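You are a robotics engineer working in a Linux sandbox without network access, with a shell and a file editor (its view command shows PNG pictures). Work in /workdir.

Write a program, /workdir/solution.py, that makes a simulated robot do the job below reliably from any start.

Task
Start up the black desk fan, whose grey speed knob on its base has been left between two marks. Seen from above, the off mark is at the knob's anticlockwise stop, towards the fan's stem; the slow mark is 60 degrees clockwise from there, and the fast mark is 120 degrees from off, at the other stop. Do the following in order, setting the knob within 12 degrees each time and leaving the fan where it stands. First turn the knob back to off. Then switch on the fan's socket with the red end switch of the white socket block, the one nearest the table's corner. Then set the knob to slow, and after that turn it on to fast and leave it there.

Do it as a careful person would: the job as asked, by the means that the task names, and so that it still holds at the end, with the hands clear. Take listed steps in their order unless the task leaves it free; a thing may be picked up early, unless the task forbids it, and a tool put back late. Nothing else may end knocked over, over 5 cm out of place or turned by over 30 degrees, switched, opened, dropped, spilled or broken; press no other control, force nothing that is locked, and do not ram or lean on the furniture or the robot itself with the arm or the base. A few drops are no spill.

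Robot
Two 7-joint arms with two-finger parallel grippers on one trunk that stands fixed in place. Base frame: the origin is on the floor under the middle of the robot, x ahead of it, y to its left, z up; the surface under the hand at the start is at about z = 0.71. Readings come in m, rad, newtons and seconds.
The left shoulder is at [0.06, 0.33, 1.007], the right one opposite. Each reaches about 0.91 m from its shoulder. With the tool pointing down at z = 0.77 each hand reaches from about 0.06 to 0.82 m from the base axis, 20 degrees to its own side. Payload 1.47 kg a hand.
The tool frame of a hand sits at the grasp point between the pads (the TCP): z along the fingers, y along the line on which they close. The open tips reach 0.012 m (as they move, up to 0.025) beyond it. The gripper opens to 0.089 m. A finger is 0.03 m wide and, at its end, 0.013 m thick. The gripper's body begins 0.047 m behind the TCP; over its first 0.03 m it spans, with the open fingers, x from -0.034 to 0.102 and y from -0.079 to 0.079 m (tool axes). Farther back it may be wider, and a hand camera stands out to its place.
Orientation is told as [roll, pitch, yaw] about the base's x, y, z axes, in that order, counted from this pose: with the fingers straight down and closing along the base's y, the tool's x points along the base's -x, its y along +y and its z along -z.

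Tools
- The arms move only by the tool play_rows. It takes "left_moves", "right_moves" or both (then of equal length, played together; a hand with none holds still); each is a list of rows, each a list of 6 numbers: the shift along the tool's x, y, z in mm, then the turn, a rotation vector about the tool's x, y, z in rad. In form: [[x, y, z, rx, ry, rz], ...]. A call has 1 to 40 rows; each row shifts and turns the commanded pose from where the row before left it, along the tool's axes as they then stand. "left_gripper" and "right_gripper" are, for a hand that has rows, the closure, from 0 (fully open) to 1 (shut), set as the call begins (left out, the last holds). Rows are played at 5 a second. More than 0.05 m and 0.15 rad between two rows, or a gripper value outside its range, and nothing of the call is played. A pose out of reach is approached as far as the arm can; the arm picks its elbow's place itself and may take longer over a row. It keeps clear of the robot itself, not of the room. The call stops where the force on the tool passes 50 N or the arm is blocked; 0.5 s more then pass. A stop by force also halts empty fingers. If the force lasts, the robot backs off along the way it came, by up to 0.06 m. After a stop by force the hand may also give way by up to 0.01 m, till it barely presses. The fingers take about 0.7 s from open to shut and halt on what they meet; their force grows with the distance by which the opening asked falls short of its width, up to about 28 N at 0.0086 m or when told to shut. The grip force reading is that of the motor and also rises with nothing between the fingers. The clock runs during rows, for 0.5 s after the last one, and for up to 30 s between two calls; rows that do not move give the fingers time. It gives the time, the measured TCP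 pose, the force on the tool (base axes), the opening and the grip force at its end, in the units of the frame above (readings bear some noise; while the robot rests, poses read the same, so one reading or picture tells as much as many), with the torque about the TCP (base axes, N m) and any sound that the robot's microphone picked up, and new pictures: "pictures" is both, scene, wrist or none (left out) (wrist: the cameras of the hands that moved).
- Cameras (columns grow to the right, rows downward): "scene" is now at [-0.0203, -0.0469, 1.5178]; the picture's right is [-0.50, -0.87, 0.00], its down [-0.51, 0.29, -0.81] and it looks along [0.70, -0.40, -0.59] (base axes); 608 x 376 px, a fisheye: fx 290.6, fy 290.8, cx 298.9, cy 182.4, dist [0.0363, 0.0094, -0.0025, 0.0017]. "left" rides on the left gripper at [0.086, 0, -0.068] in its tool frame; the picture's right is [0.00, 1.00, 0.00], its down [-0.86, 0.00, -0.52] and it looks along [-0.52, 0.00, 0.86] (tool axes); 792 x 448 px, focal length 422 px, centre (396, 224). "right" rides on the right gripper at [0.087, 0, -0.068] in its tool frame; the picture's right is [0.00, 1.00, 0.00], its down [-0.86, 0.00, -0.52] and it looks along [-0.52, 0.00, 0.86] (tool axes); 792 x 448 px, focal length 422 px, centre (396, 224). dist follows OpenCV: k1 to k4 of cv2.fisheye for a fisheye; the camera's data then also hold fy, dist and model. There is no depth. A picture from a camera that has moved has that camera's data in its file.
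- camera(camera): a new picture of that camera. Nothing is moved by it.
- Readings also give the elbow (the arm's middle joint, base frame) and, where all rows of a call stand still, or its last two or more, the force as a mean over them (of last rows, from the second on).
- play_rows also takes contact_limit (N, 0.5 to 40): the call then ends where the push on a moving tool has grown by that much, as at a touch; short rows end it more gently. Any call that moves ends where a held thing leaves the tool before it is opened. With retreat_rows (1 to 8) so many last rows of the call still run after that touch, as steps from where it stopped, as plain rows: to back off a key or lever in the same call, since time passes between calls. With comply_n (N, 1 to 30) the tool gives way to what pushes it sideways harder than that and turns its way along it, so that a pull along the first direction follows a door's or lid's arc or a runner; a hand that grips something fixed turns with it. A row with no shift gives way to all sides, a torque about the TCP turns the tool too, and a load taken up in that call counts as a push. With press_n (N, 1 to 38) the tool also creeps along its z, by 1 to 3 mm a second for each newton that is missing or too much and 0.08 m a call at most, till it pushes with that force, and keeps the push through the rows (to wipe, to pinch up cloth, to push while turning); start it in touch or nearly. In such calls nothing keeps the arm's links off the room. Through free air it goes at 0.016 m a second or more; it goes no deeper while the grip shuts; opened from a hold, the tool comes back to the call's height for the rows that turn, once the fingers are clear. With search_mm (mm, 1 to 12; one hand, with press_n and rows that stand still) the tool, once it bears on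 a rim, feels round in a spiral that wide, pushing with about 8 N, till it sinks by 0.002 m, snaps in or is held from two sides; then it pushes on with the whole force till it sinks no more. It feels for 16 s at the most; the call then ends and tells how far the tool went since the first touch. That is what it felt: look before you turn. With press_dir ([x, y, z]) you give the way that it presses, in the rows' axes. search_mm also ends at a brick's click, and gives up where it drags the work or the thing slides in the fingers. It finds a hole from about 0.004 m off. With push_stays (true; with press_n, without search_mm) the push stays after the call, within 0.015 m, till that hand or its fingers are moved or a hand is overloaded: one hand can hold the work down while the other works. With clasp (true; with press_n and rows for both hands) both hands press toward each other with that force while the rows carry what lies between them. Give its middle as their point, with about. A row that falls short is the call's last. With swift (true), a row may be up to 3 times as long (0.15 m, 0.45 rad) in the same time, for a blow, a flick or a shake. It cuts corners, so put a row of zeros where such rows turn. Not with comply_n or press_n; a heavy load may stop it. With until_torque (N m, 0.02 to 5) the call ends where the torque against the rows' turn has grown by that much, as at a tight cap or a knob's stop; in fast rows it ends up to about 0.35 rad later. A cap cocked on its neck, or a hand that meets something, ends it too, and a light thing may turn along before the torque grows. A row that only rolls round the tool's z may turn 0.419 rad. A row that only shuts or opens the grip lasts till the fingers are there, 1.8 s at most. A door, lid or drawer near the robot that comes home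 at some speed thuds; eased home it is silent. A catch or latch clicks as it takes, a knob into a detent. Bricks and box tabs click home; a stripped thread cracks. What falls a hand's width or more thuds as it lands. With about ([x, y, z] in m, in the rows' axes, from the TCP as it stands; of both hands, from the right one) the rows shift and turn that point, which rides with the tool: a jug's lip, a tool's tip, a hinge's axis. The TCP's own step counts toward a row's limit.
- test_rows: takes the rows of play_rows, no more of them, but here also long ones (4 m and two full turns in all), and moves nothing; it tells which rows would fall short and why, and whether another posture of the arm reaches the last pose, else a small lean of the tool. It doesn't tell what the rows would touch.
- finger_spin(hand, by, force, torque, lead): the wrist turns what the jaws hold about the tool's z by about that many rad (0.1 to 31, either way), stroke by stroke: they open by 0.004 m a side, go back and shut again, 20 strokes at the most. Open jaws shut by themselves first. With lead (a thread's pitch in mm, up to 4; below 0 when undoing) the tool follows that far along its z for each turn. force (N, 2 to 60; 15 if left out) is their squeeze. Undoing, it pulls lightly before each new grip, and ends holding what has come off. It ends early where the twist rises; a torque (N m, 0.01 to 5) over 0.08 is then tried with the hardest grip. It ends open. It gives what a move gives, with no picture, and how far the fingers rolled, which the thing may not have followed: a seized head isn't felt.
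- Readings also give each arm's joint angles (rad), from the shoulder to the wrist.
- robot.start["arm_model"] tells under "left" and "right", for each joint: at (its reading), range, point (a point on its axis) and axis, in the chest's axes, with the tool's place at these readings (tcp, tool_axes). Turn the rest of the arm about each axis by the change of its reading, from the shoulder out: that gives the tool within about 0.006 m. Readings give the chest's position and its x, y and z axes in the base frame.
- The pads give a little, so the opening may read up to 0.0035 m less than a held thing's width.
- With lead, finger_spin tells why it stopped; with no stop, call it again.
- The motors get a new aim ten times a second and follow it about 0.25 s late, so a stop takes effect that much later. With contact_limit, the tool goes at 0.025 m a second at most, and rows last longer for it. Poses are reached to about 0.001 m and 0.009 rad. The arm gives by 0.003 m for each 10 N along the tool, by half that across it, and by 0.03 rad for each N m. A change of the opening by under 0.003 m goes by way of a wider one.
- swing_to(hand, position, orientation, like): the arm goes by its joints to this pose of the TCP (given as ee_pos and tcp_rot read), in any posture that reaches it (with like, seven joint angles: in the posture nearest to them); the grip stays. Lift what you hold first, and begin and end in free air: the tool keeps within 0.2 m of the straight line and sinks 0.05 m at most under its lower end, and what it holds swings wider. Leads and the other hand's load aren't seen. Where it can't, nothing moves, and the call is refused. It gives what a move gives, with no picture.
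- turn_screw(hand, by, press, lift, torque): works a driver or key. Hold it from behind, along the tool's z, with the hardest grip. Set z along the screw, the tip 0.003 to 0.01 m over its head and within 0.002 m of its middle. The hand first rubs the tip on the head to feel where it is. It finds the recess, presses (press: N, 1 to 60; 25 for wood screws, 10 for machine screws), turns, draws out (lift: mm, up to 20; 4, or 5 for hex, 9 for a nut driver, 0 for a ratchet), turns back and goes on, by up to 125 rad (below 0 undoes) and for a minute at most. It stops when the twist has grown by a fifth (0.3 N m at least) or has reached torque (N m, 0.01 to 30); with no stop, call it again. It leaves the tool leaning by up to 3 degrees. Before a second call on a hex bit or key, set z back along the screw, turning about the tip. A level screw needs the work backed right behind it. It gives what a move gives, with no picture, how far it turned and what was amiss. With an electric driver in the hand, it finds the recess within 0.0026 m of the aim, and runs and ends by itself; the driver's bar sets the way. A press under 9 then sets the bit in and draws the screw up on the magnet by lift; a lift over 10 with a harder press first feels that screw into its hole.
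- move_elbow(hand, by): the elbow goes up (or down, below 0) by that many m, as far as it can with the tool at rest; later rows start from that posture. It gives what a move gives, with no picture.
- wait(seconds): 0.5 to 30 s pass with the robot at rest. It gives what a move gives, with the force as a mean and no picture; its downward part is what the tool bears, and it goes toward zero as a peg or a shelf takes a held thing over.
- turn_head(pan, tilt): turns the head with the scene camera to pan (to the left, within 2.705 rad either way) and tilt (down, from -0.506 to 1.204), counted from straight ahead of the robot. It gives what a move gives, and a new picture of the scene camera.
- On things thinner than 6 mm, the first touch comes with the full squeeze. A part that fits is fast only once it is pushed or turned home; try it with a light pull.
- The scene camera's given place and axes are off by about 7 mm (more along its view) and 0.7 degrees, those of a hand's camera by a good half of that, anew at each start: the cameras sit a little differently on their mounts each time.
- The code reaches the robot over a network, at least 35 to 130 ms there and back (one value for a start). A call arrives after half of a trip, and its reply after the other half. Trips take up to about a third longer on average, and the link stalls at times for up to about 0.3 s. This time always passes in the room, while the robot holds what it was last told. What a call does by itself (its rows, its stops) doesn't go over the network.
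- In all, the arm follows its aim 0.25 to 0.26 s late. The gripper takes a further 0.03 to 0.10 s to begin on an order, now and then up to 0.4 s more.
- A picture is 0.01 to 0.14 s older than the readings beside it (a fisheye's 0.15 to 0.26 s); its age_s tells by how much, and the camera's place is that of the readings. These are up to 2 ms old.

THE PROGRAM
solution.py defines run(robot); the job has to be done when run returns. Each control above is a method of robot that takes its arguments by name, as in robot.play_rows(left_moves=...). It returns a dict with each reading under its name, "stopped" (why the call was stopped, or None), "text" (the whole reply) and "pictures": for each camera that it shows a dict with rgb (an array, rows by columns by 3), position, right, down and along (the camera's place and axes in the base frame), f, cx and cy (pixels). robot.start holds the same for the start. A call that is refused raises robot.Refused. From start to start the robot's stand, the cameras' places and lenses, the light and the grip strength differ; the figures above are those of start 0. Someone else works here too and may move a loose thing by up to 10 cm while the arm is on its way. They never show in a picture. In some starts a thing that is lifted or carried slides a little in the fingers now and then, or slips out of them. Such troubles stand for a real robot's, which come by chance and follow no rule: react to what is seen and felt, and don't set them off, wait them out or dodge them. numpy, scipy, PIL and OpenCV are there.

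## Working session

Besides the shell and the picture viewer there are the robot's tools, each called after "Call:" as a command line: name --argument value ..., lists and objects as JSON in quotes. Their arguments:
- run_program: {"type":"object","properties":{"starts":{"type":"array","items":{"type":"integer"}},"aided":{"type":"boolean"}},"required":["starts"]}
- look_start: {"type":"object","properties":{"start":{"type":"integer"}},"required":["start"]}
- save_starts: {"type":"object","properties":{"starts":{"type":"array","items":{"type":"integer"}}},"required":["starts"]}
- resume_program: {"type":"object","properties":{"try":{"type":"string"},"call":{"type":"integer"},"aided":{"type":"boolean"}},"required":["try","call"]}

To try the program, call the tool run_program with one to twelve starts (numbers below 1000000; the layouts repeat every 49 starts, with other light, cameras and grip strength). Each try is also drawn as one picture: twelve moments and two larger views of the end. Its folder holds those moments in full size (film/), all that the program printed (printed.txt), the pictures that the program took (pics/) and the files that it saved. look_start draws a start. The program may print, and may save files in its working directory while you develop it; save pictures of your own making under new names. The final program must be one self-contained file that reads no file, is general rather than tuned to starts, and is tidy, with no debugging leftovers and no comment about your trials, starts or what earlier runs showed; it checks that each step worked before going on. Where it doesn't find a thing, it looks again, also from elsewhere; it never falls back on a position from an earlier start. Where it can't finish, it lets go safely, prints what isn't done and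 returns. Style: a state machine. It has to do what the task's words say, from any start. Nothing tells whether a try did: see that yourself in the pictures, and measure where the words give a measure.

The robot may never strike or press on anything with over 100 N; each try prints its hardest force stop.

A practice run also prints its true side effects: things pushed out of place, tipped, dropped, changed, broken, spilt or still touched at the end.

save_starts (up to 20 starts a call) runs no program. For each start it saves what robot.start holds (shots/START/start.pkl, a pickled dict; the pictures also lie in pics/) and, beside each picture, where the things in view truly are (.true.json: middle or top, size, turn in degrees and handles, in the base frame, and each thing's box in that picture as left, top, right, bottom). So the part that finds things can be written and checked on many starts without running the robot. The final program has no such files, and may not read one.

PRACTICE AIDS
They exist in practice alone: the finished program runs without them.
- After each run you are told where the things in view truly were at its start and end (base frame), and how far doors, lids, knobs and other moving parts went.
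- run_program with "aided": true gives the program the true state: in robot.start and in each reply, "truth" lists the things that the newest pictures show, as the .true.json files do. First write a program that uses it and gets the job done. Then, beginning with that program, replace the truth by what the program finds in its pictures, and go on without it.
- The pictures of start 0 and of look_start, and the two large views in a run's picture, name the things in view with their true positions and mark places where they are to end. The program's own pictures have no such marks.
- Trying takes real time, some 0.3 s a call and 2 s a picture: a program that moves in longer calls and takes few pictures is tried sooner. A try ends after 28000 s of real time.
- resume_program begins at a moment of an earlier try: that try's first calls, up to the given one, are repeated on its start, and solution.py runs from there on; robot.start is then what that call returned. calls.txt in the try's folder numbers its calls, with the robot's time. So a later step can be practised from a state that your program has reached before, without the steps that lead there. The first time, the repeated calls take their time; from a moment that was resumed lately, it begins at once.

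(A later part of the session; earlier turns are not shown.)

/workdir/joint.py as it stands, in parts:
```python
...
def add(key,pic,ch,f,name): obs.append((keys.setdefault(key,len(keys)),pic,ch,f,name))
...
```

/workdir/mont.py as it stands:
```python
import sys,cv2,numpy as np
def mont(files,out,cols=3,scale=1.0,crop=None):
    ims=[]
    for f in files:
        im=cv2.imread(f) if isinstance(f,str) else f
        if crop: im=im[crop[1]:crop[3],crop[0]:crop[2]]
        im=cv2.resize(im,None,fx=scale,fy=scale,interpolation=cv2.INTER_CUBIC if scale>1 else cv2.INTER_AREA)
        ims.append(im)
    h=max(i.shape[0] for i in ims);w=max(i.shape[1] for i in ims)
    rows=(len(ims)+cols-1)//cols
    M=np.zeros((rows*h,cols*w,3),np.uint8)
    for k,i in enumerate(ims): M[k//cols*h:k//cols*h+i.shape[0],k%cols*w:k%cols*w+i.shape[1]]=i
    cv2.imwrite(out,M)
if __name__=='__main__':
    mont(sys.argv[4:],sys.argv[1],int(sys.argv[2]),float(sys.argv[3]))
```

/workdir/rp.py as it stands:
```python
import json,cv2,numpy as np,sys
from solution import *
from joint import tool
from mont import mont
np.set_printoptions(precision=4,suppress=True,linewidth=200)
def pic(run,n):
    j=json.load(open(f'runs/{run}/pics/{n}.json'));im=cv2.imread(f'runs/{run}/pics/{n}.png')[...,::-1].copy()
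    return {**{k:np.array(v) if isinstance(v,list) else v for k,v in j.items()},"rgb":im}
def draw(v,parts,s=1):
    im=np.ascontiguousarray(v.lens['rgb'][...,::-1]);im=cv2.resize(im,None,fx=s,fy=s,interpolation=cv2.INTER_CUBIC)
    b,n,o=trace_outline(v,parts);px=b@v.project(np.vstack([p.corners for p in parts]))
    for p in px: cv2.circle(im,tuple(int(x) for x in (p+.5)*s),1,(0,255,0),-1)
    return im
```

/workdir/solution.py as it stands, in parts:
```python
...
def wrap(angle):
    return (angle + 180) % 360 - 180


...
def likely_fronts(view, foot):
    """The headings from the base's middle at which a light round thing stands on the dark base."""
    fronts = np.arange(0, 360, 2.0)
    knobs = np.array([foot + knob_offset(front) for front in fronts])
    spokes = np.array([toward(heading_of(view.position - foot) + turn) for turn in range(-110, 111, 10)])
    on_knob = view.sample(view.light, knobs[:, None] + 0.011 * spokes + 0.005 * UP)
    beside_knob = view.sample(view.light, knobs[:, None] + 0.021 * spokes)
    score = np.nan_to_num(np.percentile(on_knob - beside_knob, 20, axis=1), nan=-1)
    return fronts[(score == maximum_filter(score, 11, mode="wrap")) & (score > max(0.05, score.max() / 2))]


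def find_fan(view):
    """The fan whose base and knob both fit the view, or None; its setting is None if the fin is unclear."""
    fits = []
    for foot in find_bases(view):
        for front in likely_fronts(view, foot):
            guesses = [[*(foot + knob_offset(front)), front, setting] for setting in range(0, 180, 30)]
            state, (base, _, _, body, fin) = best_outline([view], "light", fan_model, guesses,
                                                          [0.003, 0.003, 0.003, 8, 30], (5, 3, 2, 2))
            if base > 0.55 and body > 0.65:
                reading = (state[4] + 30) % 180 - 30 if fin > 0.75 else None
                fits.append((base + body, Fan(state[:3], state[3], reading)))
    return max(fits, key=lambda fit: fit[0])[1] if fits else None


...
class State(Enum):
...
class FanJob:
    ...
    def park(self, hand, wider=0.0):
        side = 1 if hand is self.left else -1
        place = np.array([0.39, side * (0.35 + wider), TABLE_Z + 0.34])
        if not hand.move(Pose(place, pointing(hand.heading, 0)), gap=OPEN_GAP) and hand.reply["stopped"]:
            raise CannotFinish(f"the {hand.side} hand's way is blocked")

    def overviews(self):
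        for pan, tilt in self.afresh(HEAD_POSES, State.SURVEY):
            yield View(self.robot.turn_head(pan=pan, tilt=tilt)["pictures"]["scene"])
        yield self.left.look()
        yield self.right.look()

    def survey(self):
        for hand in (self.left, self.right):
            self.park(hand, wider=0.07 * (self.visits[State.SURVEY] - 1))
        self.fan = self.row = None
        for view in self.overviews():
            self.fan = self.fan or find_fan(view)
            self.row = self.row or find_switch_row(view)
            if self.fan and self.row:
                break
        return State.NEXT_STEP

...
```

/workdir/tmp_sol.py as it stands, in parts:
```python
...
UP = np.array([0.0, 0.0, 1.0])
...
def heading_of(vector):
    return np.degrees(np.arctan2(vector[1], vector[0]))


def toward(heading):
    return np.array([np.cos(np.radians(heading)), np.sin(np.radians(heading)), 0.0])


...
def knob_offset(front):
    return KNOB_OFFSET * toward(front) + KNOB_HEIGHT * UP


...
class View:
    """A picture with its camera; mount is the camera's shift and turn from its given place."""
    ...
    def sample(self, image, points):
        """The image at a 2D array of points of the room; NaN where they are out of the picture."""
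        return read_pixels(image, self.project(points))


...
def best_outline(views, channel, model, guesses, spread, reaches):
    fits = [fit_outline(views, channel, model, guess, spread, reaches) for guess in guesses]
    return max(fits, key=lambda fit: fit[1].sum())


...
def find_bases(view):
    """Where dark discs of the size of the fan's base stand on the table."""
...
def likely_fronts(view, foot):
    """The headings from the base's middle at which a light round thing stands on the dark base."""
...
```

```bash
cd /workdir && cat > u2.py <<'E'
from rp import *
import glob,re,pickle,hashlib,os
from multiprocessing import Pool
cv2.setNumThreads(1)
def load(p):
    j=json.load(open(p[:-4]+'.json'));im=cv2.imread(p)[...,::-1].copy()
    return {**{k:np.array(v) if isinstance(v,list) else v for k,v in j.items()},"rgb":im}
def truth(s):
    for f in glob.glob(f'shots/{s%49}/pics/*.true.json'):
        for t in json.load(open(f))['things']:
            if t['name']=='desk fan speed dial': return np.array(t['pivot'])
def items():
    seen=set();out=[]
    for p in sorted(glob.glob('runs/*/pics/*_scene.png'))+sorted(glob.glob('shots/*/pics/000_scene.png')):
        h=hashlib.md5(open(p,'rb').read()).hexdigest()
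        if h in seen: continue
        seen.add(h)
        m=re.search(r'start(\d+)',p) or re.search(r'shots/(\d+)',p)
        out.append((p,int(m.group(1))))
    return out
def scores(view,foot):
    fronts = np.arange(0, 360, 2.0)
    knobs = np.array([foot + knob_offset(front) for front in fronts])
    spokes = np.array([toward(heading_of(view.position - foot) + turn) for turn in range(-110, 111, 10)])
    on_knob = view.sample(view.light, knobs[:, None] + 0.011 * spokes + 0.005 * UP)
    beside_knob = view.sample(view.light, knobs[:, None] + 0.021 * spokes)
    return np.nan_to_num(np.percentile(on_knob - beside_knob, 20, axis=1), nan=-1)
def one(a):
    p,s=a;v=View(load(p));t=truth(s);res=[]
    for foot in find_bases(v):
        sc=scores(v,foot)
        for front in likely_fronts(v,foot):
            guesses = [[*(foot + knob_offset(front)), front, setting] for setting in range(0, 180, 30)]
            state, met = best_outline([v], "light", fan_model, guesses,[0.003, 0.003, 0.003, 8, 30], (5, 3, 2, 2))
            res.append((foot,front,sc[int(front/2)],state,met,None if t is None else np.linalg.norm(state[:2]-t[:2])))
    return p,s,t,res
if __name__=='__main__':
    it=items();print(len(it))
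    with Pool(2) as P: R=P.map(one,it)
    pickle.dump(R,open('u2.pkl','wb'))
    for p,s,t,res in R:
        ok=[r for r in res if r[4][0]>.55 and r[4][3]>.65]
        best=max(ok,key=lambda r:r[4][0]+r[4][3]) if ok else None
        print(p,'NONE' if best is None else ('?' if t is None else 'WRONG' if best[5]>.04 else 'ok'),' | '.join(f"f{r[1]:.0f} sc{r[2]:.2f} b{r[4][0]:.2f} k{r[4][3]:.2f} e{-1 if r[5] is None else r[5]*1000:.0f}" for r in res if r[4][0]>.5))
E
time python3 u2.py
```

```text
184
runs/002_start1/pics/000_scene.png ok f84 sc0.21 b0.72 k0.89 e18 | f104 sc0.32 b0.77 k0.90 e10
runs/005_start4/pics/000_scene.png ok f84 sc0.31 b1.00 k1.00 e14
runs/005_start4/pics/020_scene.png ok f88 sc0.28 b0.98 k0.95 e18 | f92 sc0.18 b0.56 k0.83 e303
runs/007_start2/pics/000_scene.png ok f84 sc0.31 b0.96 k0.78 e16
runs/007_start3/pics/000_scene.png ok f88 sc0.35 b0.95 k0.98 e13 | f308 sc0.05 b0.52 k0.79 e334
runs/008_start1/pics/000_scene.png ok f86 sc0.39 b0.77 k1.00 e22 | f94 sc0.08 b0.55 k0.73 e279 | f168 sc0.10 b0.54 k0.52 e225 | f340 sc0.16 b0.55 k0.67 e354
runs/008_start1/pics/001_scene.png ok f84 sc0.31 b0.83 k0.77 e20 | f92 sc0.06 b0.52 k0.89 e277 | f174 sc0.09 b0.57 k0.29 e222 | f334 sc0.07 b0.56 k0.69 e350
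runs/008_start11/pics/000_scene.png ok f16 sc0.23 b0.99 k0.59 e83 | f88 sc0.40 b0.98 k0.96 e11
runs/008_start11/pics/001_scene.png ok f88 sc0.35 b0.97 k1.00 e12
runs/008_start13/pics/000_scene.png ok f86 sc0.37 b0.99 k0.90 e13
runs/008_start13/pics/001_scene.png ok f86 sc0.38 b0.96 k1.00 e11
runs/008_start18/pics/000_scene.png ok f86 sc0.34 b0.79 k1.00 e24
runs/008_start18/pics/001_scene.png ok f84 sc0.26 b0.77 k1.00 e25
runs/008_start2/pics/001_scene.png ok f82 sc0.33 b0.92 k1.00 e20
runs/008_start23/pics/000_scene.png ok f88 sc0.37 b0.67 k1.00 e8
runs/008_start23/pics/001_scene.png ok f88 sc0.36 b0.72 k1.00 e10 | f162 sc0.21 b0.57 k0.83 e227
runs/008_start3/pics/001_scene.png ok f88 sc0.35 b0.94 k1.00 e14 | f96 sc0.08 b0.60 k0.76 e260 | f352 sc0.14 b0.54 k0.92 e341
runs/008_start5/pics/000_scene.png ok f88 sc0.34 b0.95 k0.95 e16 | f40 sc0.06 b0.59 k0.59 e369 | f358 sc0.06 b0.55 k0.96 e387
runs/008_start5/pics/001_scene.png ok f86 sc0.27 b0.91 k0.96 e20 | f116 sc0.07 b0.50 k0.45 e284 | f162 sc0.14 b0.51 k0.72 e260
runs/008_start6/pics/000_scene.png ok f84 sc0.28 b0.96 k0.72 e4
runs/008_start6/pics/001_scene.png ok f86 sc0.32 b0.96 k0.93 e5
runs/008_start8/pics/000_scene.png ok f88 sc0.26 b0.83 k0.91 e10
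runs/008_start8/pics/001_scene.png ok f90 sc0.27 b0.75 k0.70 e4
runs/009_start3/pics/003_scene.png ok f88 sc0.35 b1.00 k1.00 e15 | f96 sc0.10 b0.57 k0.59 e258
runs/010_start0/pics/000_scene.png ok f86 sc0.34 b0.78 k1.00 e9 | f168 sc0.10 b0.57 k0.67 e250 | f342 sc0.10 b0.52 k0.84 e378
runs/010_start0/pics/003_scene.png ok f84 sc0.33 b0.92 k0.92 e9
runs/010_start1/pics/003_scene.png ok f86 sc0.36 b0.96 k1.00 e19
runs/010_start16/pics/000_scene.png ok f88 sc0.44 b0.95 k1.00 e16 | f34 sc0.18 b0.52 k1.00 e372
runs/010_start16/pics/003_scene.png ok f86 sc0.37 b0.96 k1.00 e17
runs/010_start2/pics/003_scene.png ok f84 sc0.30 b0.96 k0.93 e18
runs/010_start27/pics/000_scene.png ok f88 sc0.38 b0.97 k1.00 e9
runs/010_start27/pics/003_scene.png ok f88 sc0.36 b0.99 k1.00 e12
runs/010_start8/pics/003_scene.png ok f84 sc0.28 b0.99 k0.83 e8
runs/011_start53/pics/000_scene.png ok f86 sc0.36 b0.97 k1.00 e9
runs/011_start53/pics/003_scene.png ok f86 sc0.36 b0.98 k1.00 e7
runs/012_start101/pics/000_scene.png ok f86 sc0.32 b0.82 k1.00 e13
runs/012_start101/pics/003_scene.png ok f86 sc0.33 b0.98 k0.94 e12
runs/012_start102/pics/000_scene.png ok f86 sc0.32 b0.82 k1.00 e8 | f174 sc0.17 b0.50 k0.74 e235
runs/012_start102/pics/003_scene.png ok f86 sc0.28 b0.99 k1.00 e8
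runs/012_start103/pics/000_scene.png ok f86 sc0.30 b0.95 k0.84 e16 | f170 sc0.15 b0.51 k0.67 e252
runs/012_start103/pics/003_scene.png ok f86 sc0.33 b0.98 k0.88 e16
runs/012_start104/pics/000_scene.png ok f14 sc0.22 b0.83 k0.41 e77 | f86 sc0.38 b0.80 k0.99 e17
runs/012_start104/pics/003_scene.png ok f84 sc0.35 b0.99 k0.88 e19
runs/012_start105/pics/000_scene.png ok f88 sc0.45 b0.87 k1.00 e6
runs/012_start105/pics/003_scene.png ok f86 sc0.32 b0.93 k1.00 e10 | f150 sc0.05 b0.53 k0.88 e345 | f224 sc0.05 b0.57 k0.27 e389
runs/012_start106/pics/000_scene.png ok f86 sc0.26 b0.88 k0.92 e20
runs/012_start106/pics/003_scene.png ok f84 sc0.33 b0.92 k0.99 e16
runs/013_start151/pics/000_scene.png ok f86 sc0.36 b0.82 k1.00 e6
runs/013_start151/pics/003_scene.png ok f84 sc0.34 b0.93 k0.87 e6
runs/013_start152/pics/000_scene.png ok f86 sc0.34 b0.99 k1.00 e24 | f112 sc0.11 b0.51 k0.92 e296
runs/013_start152/pics/003_scene.png ok f86 sc0.34 b0.99 k0.84 e24
runs/013_start152/pics/043_scene.png ok f88 sc0.45 b0.99 k1.00 e24
runs/013_start153/pics/000_scene.png ok f88 sc0.35 b0.97 k1.00 e9
runs/013_start153/pics/003_scene.png ok f86 sc0.37 b0.98 k1.00 e8
runs/013_start153/pics/044_scene.png ok f88 sc0.40 b0.99 k1.00 e8
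runs/013_start154/pics/000_scene.png ok f86 sc0.33 b0.83 k1.00 e8
runs/013_start154/pics/003_scene.png ok f86 sc0.35 b0.93 k0.99 e11
runs/013_start154/pics/045_scene.png ok f86 sc0.30 b0.94 k0.91 e12
runs/014_start155/pics/000_scene.png ok f86 sc0.36 b0.88 k1.00 e4 | f92 sc0.11 b0.59 k0.65 e279
runs/014_start155/pics/003_scene.png ok f86 sc0.29 b1.00 k1.00 e6 | f20 sc0.14 b0.54 k0.65 e344 | f346 sc0.10 b0.53 k0.88 e354
runs/014_start155/pics/004_scene.png ok f84 sc0.34 b0.98 k1.00 e2
runs/014_start155/pics/005_scene.png ok f88 sc0.37 b0.99 k1.00 e12
runs/014_start155/pics/006_scene.png ok f86 sc0.31 b0.97 k1.00 e10 | f94 sc0.12 b0.55 k1.00 e267
runs/014_start155/pics/007_scene.png ok f88 sc0.32 b0.98 k1.00 e9
runs/014_start155/pics/013_scene.png ok f84 sc0.32 b0.99 k1.00 e6
runs/014_start155/pics/014_scene.png ok f86 sc0.34 b0.98 k1.00 e3
runs/014_start155/pics/015_scene.png ok f88 sc0.34 b1.00 k1.00 e13
runs/014_start155/pics/016_scene.png ok f86 sc0.31 b0.99 k1.00 e10
runs/014_start155/pics/017_scene.png ok f88 sc0.30 b0.98 k1.00 e9
runs/014_start155/pics/023_scene.png ok f82 sc0.32 b0.98 k0.88 e7
runs/015_start2011/pics/000_scene.png ok f88 sc0.40 b0.88 k1.00 e4
runs/015_start2011/pics/003_scene.png ok f88 sc0.35 b0.97 k1.00 e11 | f178 sc0.12 b0.51 k0.46 e198 | f292 sc0.08 b0.52 k0.87 e306
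runs/015_start2012/pics/000_scene.png ok f84 sc0.34 b0.98 k0.67 e18
runs/015_start2012/pics/003_scene.png ok f86 sc0.34 b1.00 k0.96 e21
runs/015_start2013/pics/000_scene.png ok f86 sc0.34 b0.81 k0.87 e4
runs/015_start2013/pics/003_scene.png ok f88 sc0.40 b0.94 k0.99 e1
runs/015_start2014/pics/000_scene.png ok f84 sc0.33 b0.76 k0.97 e8
runs/015_start2014/pics/003_scene.png ok f88 sc0.32 b0.98 k1.00 e7
runs/015_start2015/pics/000_scene.png ok f88 sc0.29 b0.97 k1.00 e8 | f22 sc0.10 b0.67 k0.57 e331 | f88 sc0.09 b0.61 k0.70 e268
runs/015_start2015/pics/003_scene.png ok f88 sc0.41 b0.98 k1.00 e1
runs/015_start31416/pics/000_scene.png ok f86 sc0.42 b0.89 k1.00 e7
runs/015_start31416/pics/003_scene.png ok f88 sc0.39 b0.98 k1.00 e11 | f148 sc0.05 b0.51 k0.87 e333
runs/015_start31417/pics/000_scene.png ok f88 sc0.36 b0.99 k1.00 e7
runs/015_start31417/pics/003_scene.png ok f90 sc0.35 b1.00 k1.00 e12
runs/015_start777001/pics/000_scene.png ok f88 sc0.36 b0.96 k0.80 e17 | f316 sc0.06 b0.58 k0.85 e342 | f270 sc0.17 b0.52 k0.72 e1005
runs/015_start777001/pics/003_scene.png ok f86 sc0.37 b0.99 k0.87 e23
runs/015_start777002/pics/000_scene.png ok f88 sc0.33 b0.98 k1.00 e5
runs/015_start777002/pics/003_scene.png ok f88 sc0.34 b0.97 k0.74 e2
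runs/015_start777003/pics/000_scene.png ok f88 sc0.27 b0.97 k0.97 e11
runs/015_start777003/pics/003_scene.png ok f90 sc0.31 b0.98 k1.00 e9
runs/016_start2012/pics/000_scene.png ok f84 sc0.34 b0.98 k0.70 e18
runs/016_start2012/pics/003_scene.png ok f86 sc0.36 b0.99 k1.00 e21
runs/016_start2013/pics/003_scene.png ok f88 sc0.38 b0.94 k0.85 e2
runs/017_start4101/pics/000_scene.png ok f86 sc0.30 b1.00 k0.96 e9
runs/017_start4101/pics/003_scene.png ok f84 sc0.34 b0.94 k0.81 e6
runs/017_start4102/pics/000_scene.png ok f86 sc0.37 b0.97 k1.00 e22
runs/017_start4102/pics/003_scene.png ok f88 sc0.37 b1.00 k1.00 e16
runs/017_start4103/pics/000_scene.png ok f86 sc0.31 b0.97 k1.00 e22
runs/017_start4103/pics/003_scene.png ok f86 sc0.35 b0.98 k0.97 e21
runs/017_start4104/pics/000_scene.png NONE f86 sc0.29 b0.82 k0.62 e10
runs/017_start4104/pics/003_scene.png ok f84 sc0.31 b0.95 k1.00 e14 | f226 sc0.05 b0.59 k0.48 e393
runs/017_start4105/pics/000_scene.png ok f84 sc0.40 b0.84 k0.91 e20
runs/017_start4105/pics/003_scene.png ok f90 sc0.38 b0.99 k1.00 e10
runs/017_start52206/pics/000_scene.png ok f86 sc0.32 b0.95 k0.87 e7
runs/017_start52206/pics/003_scene.png ok f86 sc0.36 b0.98 k1.00 e6
runs/017_start52207/pics/000_scene.png ok f88 sc0.40 b0.73 k1.00 e16
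runs/017_start52207/pics/003_scene.png ok f88 sc0.39 b0.98 k1.00 e15
runs/017_start52208/pics/000_scene.png ok f86 sc0.30 b0.66 k1.00 e29
runs/017_start52208/pics/003_scene.png ok f84 sc0.29 b0.89 k0.96 e24
runs/017_start52209/pics/000_scene.png WRONG f84 sc0.35 b0.72 k1.00 e41
runs/017_start52209/pics/003_scene.png ok f84 sc0.35 b0.74 k1.00 e35
runs/017_start52210/pics/000_scene.png ok f86 sc0.41 b0.97 k0.99 e7
runs/017_start52210/pics/003_scene.png ok f86 sc0.43 b0.96 k1.00 e3
runs/017_start903311/pics/000_scene.png ok f86 sc0.39 b0.97 k0.99 e5
runs/017_start903311/pics/003_scene.png ok f88 sc0.39 b0.95 k1.00 e5
runs/017_start903312/pics/000_scene.png ok f86 sc0.37 b0.98 k1.00 e7 | f178 sc0.17 b0.54 k0.57 e254
runs/017_start903312/pics/003_scene.png ok f88 sc0.40 b0.99 k1.00 e5
runs/018_start4102/pics/003_scene.png ok f86 sc0.36 b0.98 k1.00 e16 | f24 sc0.09 b0.64 k0.66 e338 | f102 sc0.06 b0.56 k0.85 e264
runs/018_start4103/pics/000_scene.png ok f86 sc0.31 b0.97 k1.00 e22
runs/018_start4103/pics/003_scene.png ok f86 sc0.35 b0.98 k0.94 e20 | f98 sc0.21 b0.53 k0.73 e301
runs/018_start4104/pics/003_scene.png ok f84 sc0.30 b0.96 k0.99 e14 | f226 sc0.05 b0.59 k0.38 e393
runs/021_start4102/pics/003_scene.png ok f88 sc0.41 b0.98 k0.96 e17 | f24 sc0.08 b0.55 k0.51 e338 | f104 sc0.05 b0.51 k0.61 e262
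runs/021_start4105/pics/003_scene.png ok f90 sc0.41 b1.00 k1.00 e10 | f92 sc0.10 b0.50 k0.79 e282
runs/021_start52206/pics/003_scene.png ok f86 sc0.39 b0.96 k0.92 e7
runs/022_start128406/pics/000_scene.png ok f88 sc0.37 b1.00 k1.00 e14
runs/022_start128406/pics/003_scene.png ok f86 sc0.35 b0.94 k0.96 e15
runs/022_start128407/pics/000_scene.png ok f84 sc0.32 b0.98 k0.88 e2 | f72 sc0.12 b0.55 k1.00 e304
runs/022_start128407/pics/003_scene.png ok f86 sc0.34 b0.98 k0.94 e7
runs/022_start128408/pics/000_scene.png ok f88 sc0.38 b0.92 k1.00 e10
runs/022_start128408/pics/003_scene.png ok f86 sc0.33 b0.97 k1.00 e11
runs/022_start6301/pics/000_scene.png ok f88 sc0.37 b0.96 k1.00 e14
runs/022_start6301/pics/003_scene.png ok f84 sc0.36 b0.98 k0.87 e16
runs/022_start6302/pics/000_scene.png ok f86 sc0.33 b0.77 k1.00 e23
runs/022_start6302/pics/003_scene.png ok f86 sc0.33 b0.87 k1.00 e28
runs/022_start6303/pics/000_scene.png ok f86 sc0.38 b0.88 k1.00 e22
runs/022_start6303/pics/003_scene.png ok f88 sc0.38 b0.86 k1.00 e25
runs/022_start6304/pics/000_scene.png ok f84 sc0.25 b0.88 k1.00 e24
runs/022_start6304/pics/003_scene.png ok f84 sc0.32 b0.99 k0.79 e23 | f92 sc0.10 b0.56 k0.81 e312
runs/022_start6305/pics/000_scene.png ok f88 sc0.34 b1.00 k1.00 e13 | f154 sc0.14 b0.51 k0.78 e267 | f314 sc0.08 b0.57 k0.85 e370
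runs/022_start6305/pics/003_scene.png ok f86 sc0.34 b0.98 k1.00 e11
runs/022_start650019/pics/000_scene.png ok f86 sc0.37 b0.85 k1.00 e9
runs/022_start650019/pics/003_scene.png ok f88 sc0.38 b0.93 k1.00 e11 | f78 sc0.08 b0.55 k0.59 e394 | f230 sc0.07 b0.51 k0.80 e385
runs/022_start650020/pics/000_scene.png ok f82 sc0.23 b0.97 k0.80 e30
runs/022_start650020/pics/003_scene.png ok f88 sc0.30 b0.95 k1.00 e29
runs/022_start650021/pics/000_scene.png ok f86 sc0.36 b0.99 k1.00 e9
runs/022_start650021/pics/003_scene.png ok f88 sc0.40 b0.99 k1.00 e7
runs/022_start650022/pics/000_scene.png ok f84 sc0.28 b0.96 k0.84 e9
runs/022_start650022/pics/003_scene.png WRONG f26 sc0.20 b0.98 k0.67 e57 | f84 sc0.35 b0.97 k0.66 e11
runs/022_start650022/pics/009_scene.png ok f86 sc0.34 b0.94 k0.94 e7 | f60 sc0.11 b0.53 k0.84 e395
shots/10/pics/000_scene.png ok f86 sc0.36 b0.98 k0.95 e15
shots/12/pics/000_scene.png ok f88 sc0.41 b0.98 k1.00 e18 | f136 sc0.05 b0.52 k0.78 e316 | f226 sc0.05 b0.51 k0.79 e365
shots/14/pics/000_scene.png ok f86 sc0.33 b0.80 k1.00 e18 | f172 sc0.17 b0.53 k0.82 e254
shots/15/pics/000_scene.png ok f86 sc0.33 b0.95 k1.00 e10
shots/17/pics/000_scene.png ok f86 sc0.38 b0.92 k1.00 e10 | f342 sc0.12 b0.50 k0.99 e310
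shots/19/pics/000_scene.png ok f88 sc0.31 b0.92 k1.00 e19 | f346 sc0.10 b0.57 k0.85 e398
shots/20/pics/000_scene.png ok f86 sc0.32 b0.98 k1.00 e34
shots/21/pics/000_scene.png ok f84 sc0.31 b0.98 k0.74 e20 | f156 sc0.20 b0.51 k0.98 e272
shots/22/pics/000_scene.png ok f86 sc0.38 b0.93 k1.00 e16
shots/24/pics/000_scene.png ok f84 sc0.36 b0.83 k0.88 e10 | f156 sc0.32 b0.51 k0.90 e269
shots/25/pics/000_scene.png ok f82 sc0.34 b0.76 k0.91 e35
shots/26/pics/000_scene.png ok f86 sc0.38 b0.98 k0.90 e12
shots/28/pics/000_scene.png ok f86 sc0.35 b0.87 k0.90 e12 | f352 sc0.08 b0.56 k0.28 e377
shots/29/pics/000_scene.png ok f88 sc0.44 b0.96 k1.00 e5 | f154 sc0.22 b0.55 k0.95 e277
shots/30/pics/000_scene.png ok f88 sc0.44 b0.95 k1.00 e16
shots/31/pics/000_scene.png ok f84 sc0.31 b1.00 k0.82 e16 | f352 sc0.10 b0.51 k0.81 e354
shots/32/pics/000_scene.png ok f86 sc0.36 b0.95 k1.00 e16 | f166 sc0.16 b0.59 k0.40 e254
shots/33/pics/000_scene.png ok f84 sc0.35 b0.99 k0.72 e18
shots/34/pics/000_scene.png ok f84 sc0.34 b0.95 k0.97 e4
shots/35/pics/000_scene.png ok f96 sc0.14 b0.56 k0.87 e270 | f168 sc0.11 b0.51 k0.95 e220 | f86 sc0.34 b0.98 k0.93 e5
shots/36/pics/000_scene.png ok f86 sc0.33 b0.97 k0.82 e16
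shots/37/pics/000_scene.png ok f86 sc0.29 b0.98 k1.00 e16 | f148 sc0.06 b0.62 k0.75 e336 | f222 sc0.09 b0.60 k0.83 e380
shots/38/pics/000_scene.png ok f88 sc0.34 b0.99 k1.00 e19
shots/39/pics/000_scene.png ok f86 sc0.33 b0.98 k0.90 e13
shots/40/pics/000_scene.png ok f86 sc0.31 b0.87 k1.00 e13
shots/41/pics/000_scene.png ok f88 sc0.35 b0.70 k1.00 e25
shots/42/pics/000_scene.png ok f88 sc0.34 b0.98 k1.00 e12
shots/43/pics/000_scene.png ok f88 sc0.39 b0.73 k1.00 e14
shots/44/pics/000_scene.png ok f88 sc0.43 b0.97 k1.00 e10 | f152 sc0.15 b0.55 k0.80 e270 | f316 sc0.08 b0.54 k0.87 e392
shots/45/pics/000_scene.png ok f88 sc0.35 b0.86 k1.00 e14
shots/46/pics/000_scene.png ok f86 sc0.36 b0.98 k0.84 e15
shots/47/pics/000_scene.png ok f88 sc0.34 b0.70 k1.00 e20
shots/48/pics/000_scene.png ok f86 sc0.29 b0.92 k1.00 e30 | f88 sc0.16 b0.50 k1.00 e318
shots/7/pics/000_scene.png ok f86 sc0.33 b0.98 k0.87 e17
shots/9/pics/000_scene.png ok f86 sc0.32 b0.82 k0.95 e2
real	1m16.774s
user	2m22.459s
sys	0m1.277s
```

```bash
cd /workdir && cat > u3.py <<'E'
from u2 import *
def items2():
    seen=set();out=[]
    for p in sorted(glob.glob('runs/01[2-9]*/pics/*_left.png'))+sorted(glob.glob('runs/02*/pics/*_left.png'))+sorted(glob.glob('shots/*/pics/000_left.png'))+sorted(glob.glob('shots/*/pics/000_right.png')):
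        h=hashlib.md5(open(p,'rb').read()).hexdigest()
        if h in seen: continue
        seen.add(h)
        m=re.search(r'start(\d+)',p) or re.search(r'shots/(\d+)',p)
        s=int(m.group(1));t=truth(s)
        j=json.load(open(p[:-4]+'.json'))
        if 'runs' in p and (np.linalg.norm(np.array(j['position'])-t)<0.15 or p.endswith('000_left.png')): continue
        out.append((p,s))
    return out
if __name__=='__main__':
    it=items2();print(len(it),flush=True)
    with Pool(2) as P: R=P.map(one,it)
    pickle.dump(R,open('u3.pkl','wb'))
E
time python3 u3.py
cat > u4.py <<'E'
import pickle,numpy as np
for f in ['u2.pkl','u3.pkl']:
    R=pickle.load(open(f,'rb'))
    good=[];bad=[];notbest=0
    for p,s,t,res in R:
        for r in res:
            ok=r[4][0]>.55 and r[4][3]>.65
            if not ok: continue
            (good if r[5]<.045 else bad).append((round(float(r[2]),2),round(r[4][0],2),round(r[4][3],2),int(r[5]*1000),p))
        g=[r for r in res if r[5]<.045 and r[4][0]>.55 and r[4][3]>.65]
        if g:
            same=[r for r in res if np.allclose(r[0],g[0][0])]
            b=max(same,key=lambda r:r[2])
            if not(b[5]<.045 and b[4][0]>.55 and b[4][3]>.65): print('best-contrast not good',p,[(r[1],round(float(r[2]),2),r[4][[0,3]].round(2),int(r[5]*1000)) for r in same])
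    print(f,len(R),len(good),len(bad))
    print(' good lowest sc',*sorted(good)[:8],sep='\n  ')
    print(' good lowest base',*sorted(good,key=lambda g:g[1])[:8],sep='\n  ')
    print(' bad highest sc',*sorted(bad)[::-1][:10],sep='\n  ')
E
python3 u4.py
```

```text
701
u2.pkl 184 184 20
 good lowest sc
  (0.21, np.float64(0.72), np.float64(0.89), 17, 'runs/002_start1/pics/000_scene.png')
  (0.23, np.float64(0.97), np.float64(0.8), 30, 'runs/022_start650020/pics/000_scene.png')
  (0.25, np.float64(0.88), np.float64(1.0), 24, 'runs/022_start6304/pics/000_scene.png')
  (0.26, np.float64(0.77), np.float64(1.0), 24, 'runs/008_start18/pics/001_scene.png')
  (0.26, np.float64(0.83), np.float64(0.91), 10, 'runs/008_start8/pics/000_scene.png')
  (0.26, np.float64(0.88), np.float64(0.92), 20, 'runs/012_start106/pics/000_scene.png')
  (0.27, np.float64(0.75), np.float64(0.7), 4, 'runs/008_start8/pics/001_scene.png')
  (0.27, np.float64(0.91), np.float64(0.96), 20, 'runs/008_start5/pics/001_scene.png')
 good lowest base
  (0.3, np.float64(0.66), np.float64(1.0), 28, 'runs/017_start52208/pics/000_scene.png')
  (0.37, np.float64(0.67), np.float64(1.0), 8, 'runs/008_start23/pics/000_scene.png')
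  (0.35, np.float64(0.7), np.float64(1.0), 24, 'shots/41/pics/000_scene.png')
  (0.34, np.float64(0.7), np.float64(1.0), 20, 'shots/47/pics/000_scene.png')
  (0.21, np.float64(0.72), np.float64(0.89), 17, 'runs/002_start1/pics/000_scene.png')
  (0.36, np.float64(0.72), np.float64(1.0), 10, 'runs/008_start23/pics/001_scene.png')
  (0.35, np.float64(0.72), np.float64(1.0), 40, 'runs/017_start52209/pics/000_scene.png')
  (0.4, np.float64(0.73), np.float64(1.0), 15, 'runs/017_start52207/pics/000_scene.png')
 bad highest sc
  (0.21, np.float64(0.57), np.float64(0.83), 226, 'runs/008_start23/pics/001_scene.png')
  (0.2, np.float64(0.98), np.float64(0.67), 56, 'runs/022_start650022/pics/003_scene.png')
  (0.18, np.float64(0.56), np.float64(0.83), 302, 'runs/005_start4/pics/020_scene.png')
  (0.14, np.float64(0.56), np.float64(0.87), 270, 'shots/35/pics/000_scene.png')
  (0.12, np.float64(0.55), np.float64(1.0), 303, 'runs/022_start128407/pics/000_scene.png')
  (0.12, np.float64(0.55), np.float64(1.0), 267, 'runs/014_start155/pics/006_scene.png')
  (0.1, np.float64(0.57), np.float64(0.85), 397, 'shots/19/pics/000_scene.png')
  (0.1, np.float64(0.57), np.float64(0.67), 249, 'runs/010_start0/pics/000_scene.png')
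  (0.1, np.float64(0.56), np.float64(0.81), 311, 'runs/022_start6304/pics/003_scene.png')
  (0.09, np.float64(0.64), np.float64(0.66), 337, 'runs/018_start4102/pics/003_scene.png')
best-contrast not good runs/018_start4103/pics/084_left.png [(np.float64(80.0), 0.14, array([0.57, 0.21]), 7), (np.float64(94.0), 0.14, array([0.66, 0.88]), 4)]
u3.pkl 701 530 0
 good lowest sc
  (0.12, np.float64(0.69), np.float64(0.81), 5, 'runs/015_start2014/pics/030_left.png')
  (0.12, np.float64(0.76), np.float64(0.8), 2, 'runs/015_start777003/pics/049_left.png')
  (0.12, np.float64(0.8), np.float64(0.79), 4, 'runs/018_start4103/pics/074_left.png')
  (0.13, np.float64(0.57), np.float64(0.87), 3, 'runs/015_start777002/pics/053_left.png')
  (0.13, np.float64(0.64), np.float64(0.85), 2, 'runs/015_start777002/pics/080_left.png')
  (0.13, np.float64(0.67), np.float64(0.81), 6, 'runs/015_start2014/pics/048_left.png')
  (0.13, np.float64(0.72), np.float64(0.82), 2, 'runs/015_start777003/pics/030_left.png')
  (0.13, np.float64(0.81), np.float64(0.85), 3, 'runs/015_start777003/pics/007_left.png')
 good lowest base
  (0.28, np.float64(0.55), np.float64(0.98), 1, 'runs/012_start102/pics/016_left.png')
  (0.22, np.float64(0.55), np.float64(0.77), 5, 'shots/13/pics/000_left.png')
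  (0.16, np.float64(0.56), np.float64(0.79), 6, 'runs/013_start154/pics/110_left.png')
  (0.44, np.float64(0.56), np.float64(1.0), 4, 'runs/022_start650021/pics/071_left.png')
  (0.13, np.float64(0.57), np.float64(0.87), 3, 'runs/015_start777002/pics/053_left.png')
  (0.25, np.float64(0.57), np.float64(1.0), 2, 'runs/017_start52208/pics/016_left.png')
  (0.47, np.float64(0.58), np.float64(1.0), 7, 'runs/013_start152/pics/102_left.png')
  (0.48, np.float64(0.58), np.float64(1.0), 7, 'runs/013_start152/pics/113_left.png')
 bad highest sc
real	3m0.971s
user	5m43.188s
sys	0m4.186s
```

```bash
cd /workdir && python3 - <<'E'
s=open('solution.py').read()
def rep(a,b):
    global s
    assert s.count(a)==1,a
    s=s.replace(a,b)
rep('''    """The headings from the base's middle at which a light round thing stands on the dark base."""''',
    '''    """The headings from the base's middle at which a light round thing stands out best on the dark base."""''')
rep('(score > max(0.05, score.max() / 2))]','(score > max(0.05, 0.8 * score.max()))]')
rep('''def find_fan(view):
    """The fan whose base and knob both fit the view, or None; its setting is None if the fin is unclear."""
''','''def find_fan(view, rim=0.55):
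    """The fan whose knob and at least that share of its base's rim fit the view, or None.

    Its setting is None if the knob's fin is unclear.
    """
''')
rep('if base > 0.55 and body > 0.65:','if base > rim and body > 0.65:')
rep('''        for hand in (self.left, self.right):
            self.park(hand, wider=0.07 * (self.visits[State.SURVEY] - 1))
        self.fan = self.row = None
        for view in self.overviews():
            self.fan = self.fan or find_fan(view)
''','''        """Look over the table; at each repeat the hands go farther aside and more of the base may be hidden."""
        repeats = self.visits[State.SURVEY] - 1
        for hand in (self.left, self.right):
            self.park(hand, wider=0.07 * repeats)
        self.fan = self.row = None
        for view in self.overviews():
            self.fan = self.fan or find_fan(view, rim=0.72 - 0.08 * repeats)
''')
open('solution.py','w').write(s)
E
diff sol_v6.py solution.py; awk 'length>120' solution.py
cat > u5.py <<'E'
from u3 import *
import sol_v6
def chk(a):
    p,s,rim=a;v=View(load(p));t=truth(s)
    f=find_fan(v,rim)
    return p,None if f is None else (float(np.linalg.norm(f.knob[:2]-t[:2])),f.front,f.setting)
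if __name__=='__main__':
    old={p:[r for r in res if r[4][0]>.55 and r[4][3]>.65] for f in ('u2.pkl','u3.pkl') for p,s,t,res in pickle.load(open(f,'rb'))}
    for name,it in (('scene',[(p,s,.72) for p,s in items()]),('wrist',[(p,s,.55) for p,s in items2()])):
        with Pool(2) as P: R=P.map(chk,it)
        print(name,len(R),'found',sum(r is not None for p,r in R))
        print(' wrong',[(p,r) for p,r in R if r and (r[0]>.045 or abs(r[1]-90)>12)])
        print(' lost',[p for p,r in R if not r and old[p]])
        d=[]
        for p,r in R:
            if r and old[p] and name=='wrist':
                b=max(old[p],key=lambda r:r[4][0]+r[4][3])
                if r[2] is not None and b[4][4]>.75 and abs(wrap(2*(r[2]-b[3][4])))/2>.5: print(' changed',p,r,b[3])
E
time python3 u5.py
```

```text
290c290
<     """The headings from the base's middle at which a light round thing stands on the dark base."""
---
>     """The headings from the base's middle at which a light round thing stands out best on the dark base."""
297c297
<     return fronts[(score == maximum_filter(score, 11, mode="wrap")) & (score > max(0.05, score.max() / 2))]
---
>     return fronts[(score == maximum_filter(score, 11, mode="wrap")) & (score > max(0.05, 0.8 * score.max()))]
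300,301c300,304
< def find_fan(view):
<     """The fan whose base and knob both fit the view, or None; its setting is None if the fin is unclear."""
---
> def find_fan(view, rim=0.55):
>     """The fan whose knob and at least that share of its base's rim fit the view, or None.
> 
>     Its setting is None if the knob's fin is unclear.
>     """
308c311
<             if base > 0.55 and body > 0.65:
---
>             if base > rim and body > 0.65:
595a599,600
>         """Look over the table; at each repeat the hands go farther aside and more of the base may be hidden."""
>         repeats = self.visits[State.SURVEY] - 1
597c602
<             self.park(hand, wider=0.07 * (self.visits[State.SURVEY] - 1))
---
>             self.park(hand, wider=0.07 * repeats)
600c605
<             self.fan = self.fan or find_fan(view)
---
>             self.fan = self.fan or find_fan(view, rim=0.72 - 0.08 * repeats)
scene 184 found 178
 wrong []
 lost ['runs/008_start23/pics/000_scene.png', 'runs/008_start23/pics/001_scene.png', 'runs/017_start52208/pics/000_scene.png', 'shots/41/pics/000_scene.png', 'shots/47/pics/000_scene.png']
wrist 701 found 530
 wrong [('shots/8/pics/000_left.png', (0.02202705397510847, np.float64(73.82308251997831), None))]
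 lost []
real	4m16.099s
user	8m5.645s
sys	0m9.248s
```

```bash
cd /workdir && cp solution.py sol_v7.py && md5sum solution.py
```

```text
39f391608db985088ccdaa8a8d33c3e0  solution.py
```

Call:
run_program --starts '[650022]'

```text
start 650022: the program ran to its end; ended at 180 s after 79 calls; force stops 0; side effects: none; picture: runs/023_start650022/film.png
truly, at the start (base frame, m): desk fan speed dial middle [0.73, 0.006, 0.757], turned to 30.0 degrees (shut 0.0, open 120.0); fourth socket switch middle [0.295, 0.0, 0.75], turned to -10.0 degrees (shut -10.0, open 10.0); glue gun plug middle [0.365, -0.18, 0.758], turned 90.0 degrees; soldering iron plug middle [0.365, -0.27, 0.758], turned 90.0 degrees; laptop adapter plug middle [0.365, -0.09, 0.758], turned 90.0 degrees; second socket switch middle [0.295, -0.18, 0.75], turned to -10.0 degrees (shut -10.0, open 10.0); desk fan plug middle [0.365, 0.0, 0.758], turned 90.0 degrees; first socket switch middle [0.295, -0.27, 0.75], turned to -10.0 degrees (shut -10.0, open 10.0); third socket switch middle [0.295, -0.09, 0.75], turned to -10.0 degrees (shut -10.0, open 10.0); desk fan cord middle [0.573, -0.08, 0.749]; desk fan vanes middle [0.73, -0.023, 0.975], turned to 0.3 degrees (shut 0.0, open 180.0); desk fan middle [0.73, -0.065, 0.909], turned 180.0 degrees
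truly, at the end (base frame, m): desk fan speed dial middle [0.73, 0.006, 0.757], turned to 120.0 degrees (shut 0.0, open 120.0); fourth socket switch middle [0.293, 0.0, 0.75], turned to 10.0 degrees (shut -10.0, open 10.0); soldering iron plug middle [0.365, -0.27, 0.758], turned 90.0 degrees; first socket switch middle [0.295, -0.27, 0.75], turned to -10.0 degrees (shut -10.0, open 10.0); glue gun plug middle [0.365, -0.18, 0.758], turned 90.0 degrees; second socket switch middle [0.295, -0.18, 0.75], turned to -10.0 degrees (shut -10.0, open 10.0); laptop adapter plug middle [0.365, -0.09, 0.758], turned 90.0 degrees; solder reel middle [0.55, -0.5, 0.724], turned 90.0 degrees; third socket switch middle [0.295, -0.09, 0.75], turned to -10.0 degrees (shut -10.0, open 10.0); glue gun cord middle [0.406, -0.596, 0.717]; laptop adapter cord middle [0.615, -0.522, 0.717]; desk fan cord middle [0.573, -0.08, 0.749]
truly, parts that move: desk fan speed dial turns from 0 (shut) to 120 (open) degrees: 30 at the start, -0 to 120 on the way, 120 at the end; fourth socket switch turns from -10 (shut) to 10 (open) degrees: -10 at the start, -10 to 10 on the way, 10 at the end; second socket switch turns from -10 (shut) to 10 (open) degrees: -10 at the start, -10 to -10 on the way, -10 at the end; first socket switch turns from -10 (shut) to 10 (open) degrees: -10 at the start, -10 to -10 on the way, -10 at the end; third socket switch turns from -10 (shut) to 10 (open) degrees: -10 at the start, -10 to -10 on the way, -10 at the end; desk fan vanes turns from 0 (shut) to 180 (open) degrees: 0.3 at the start, 0.3 to 175806 on the way, 175806 at the end
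Done: turn the knob to off (it reads 0 degrees)
Done: switch on the fan's socket (its I end is down)
Done: set the knob to slow (it reads 60 degrees)
Done: turn the knob on to fast (it reads 118 degrees)
```

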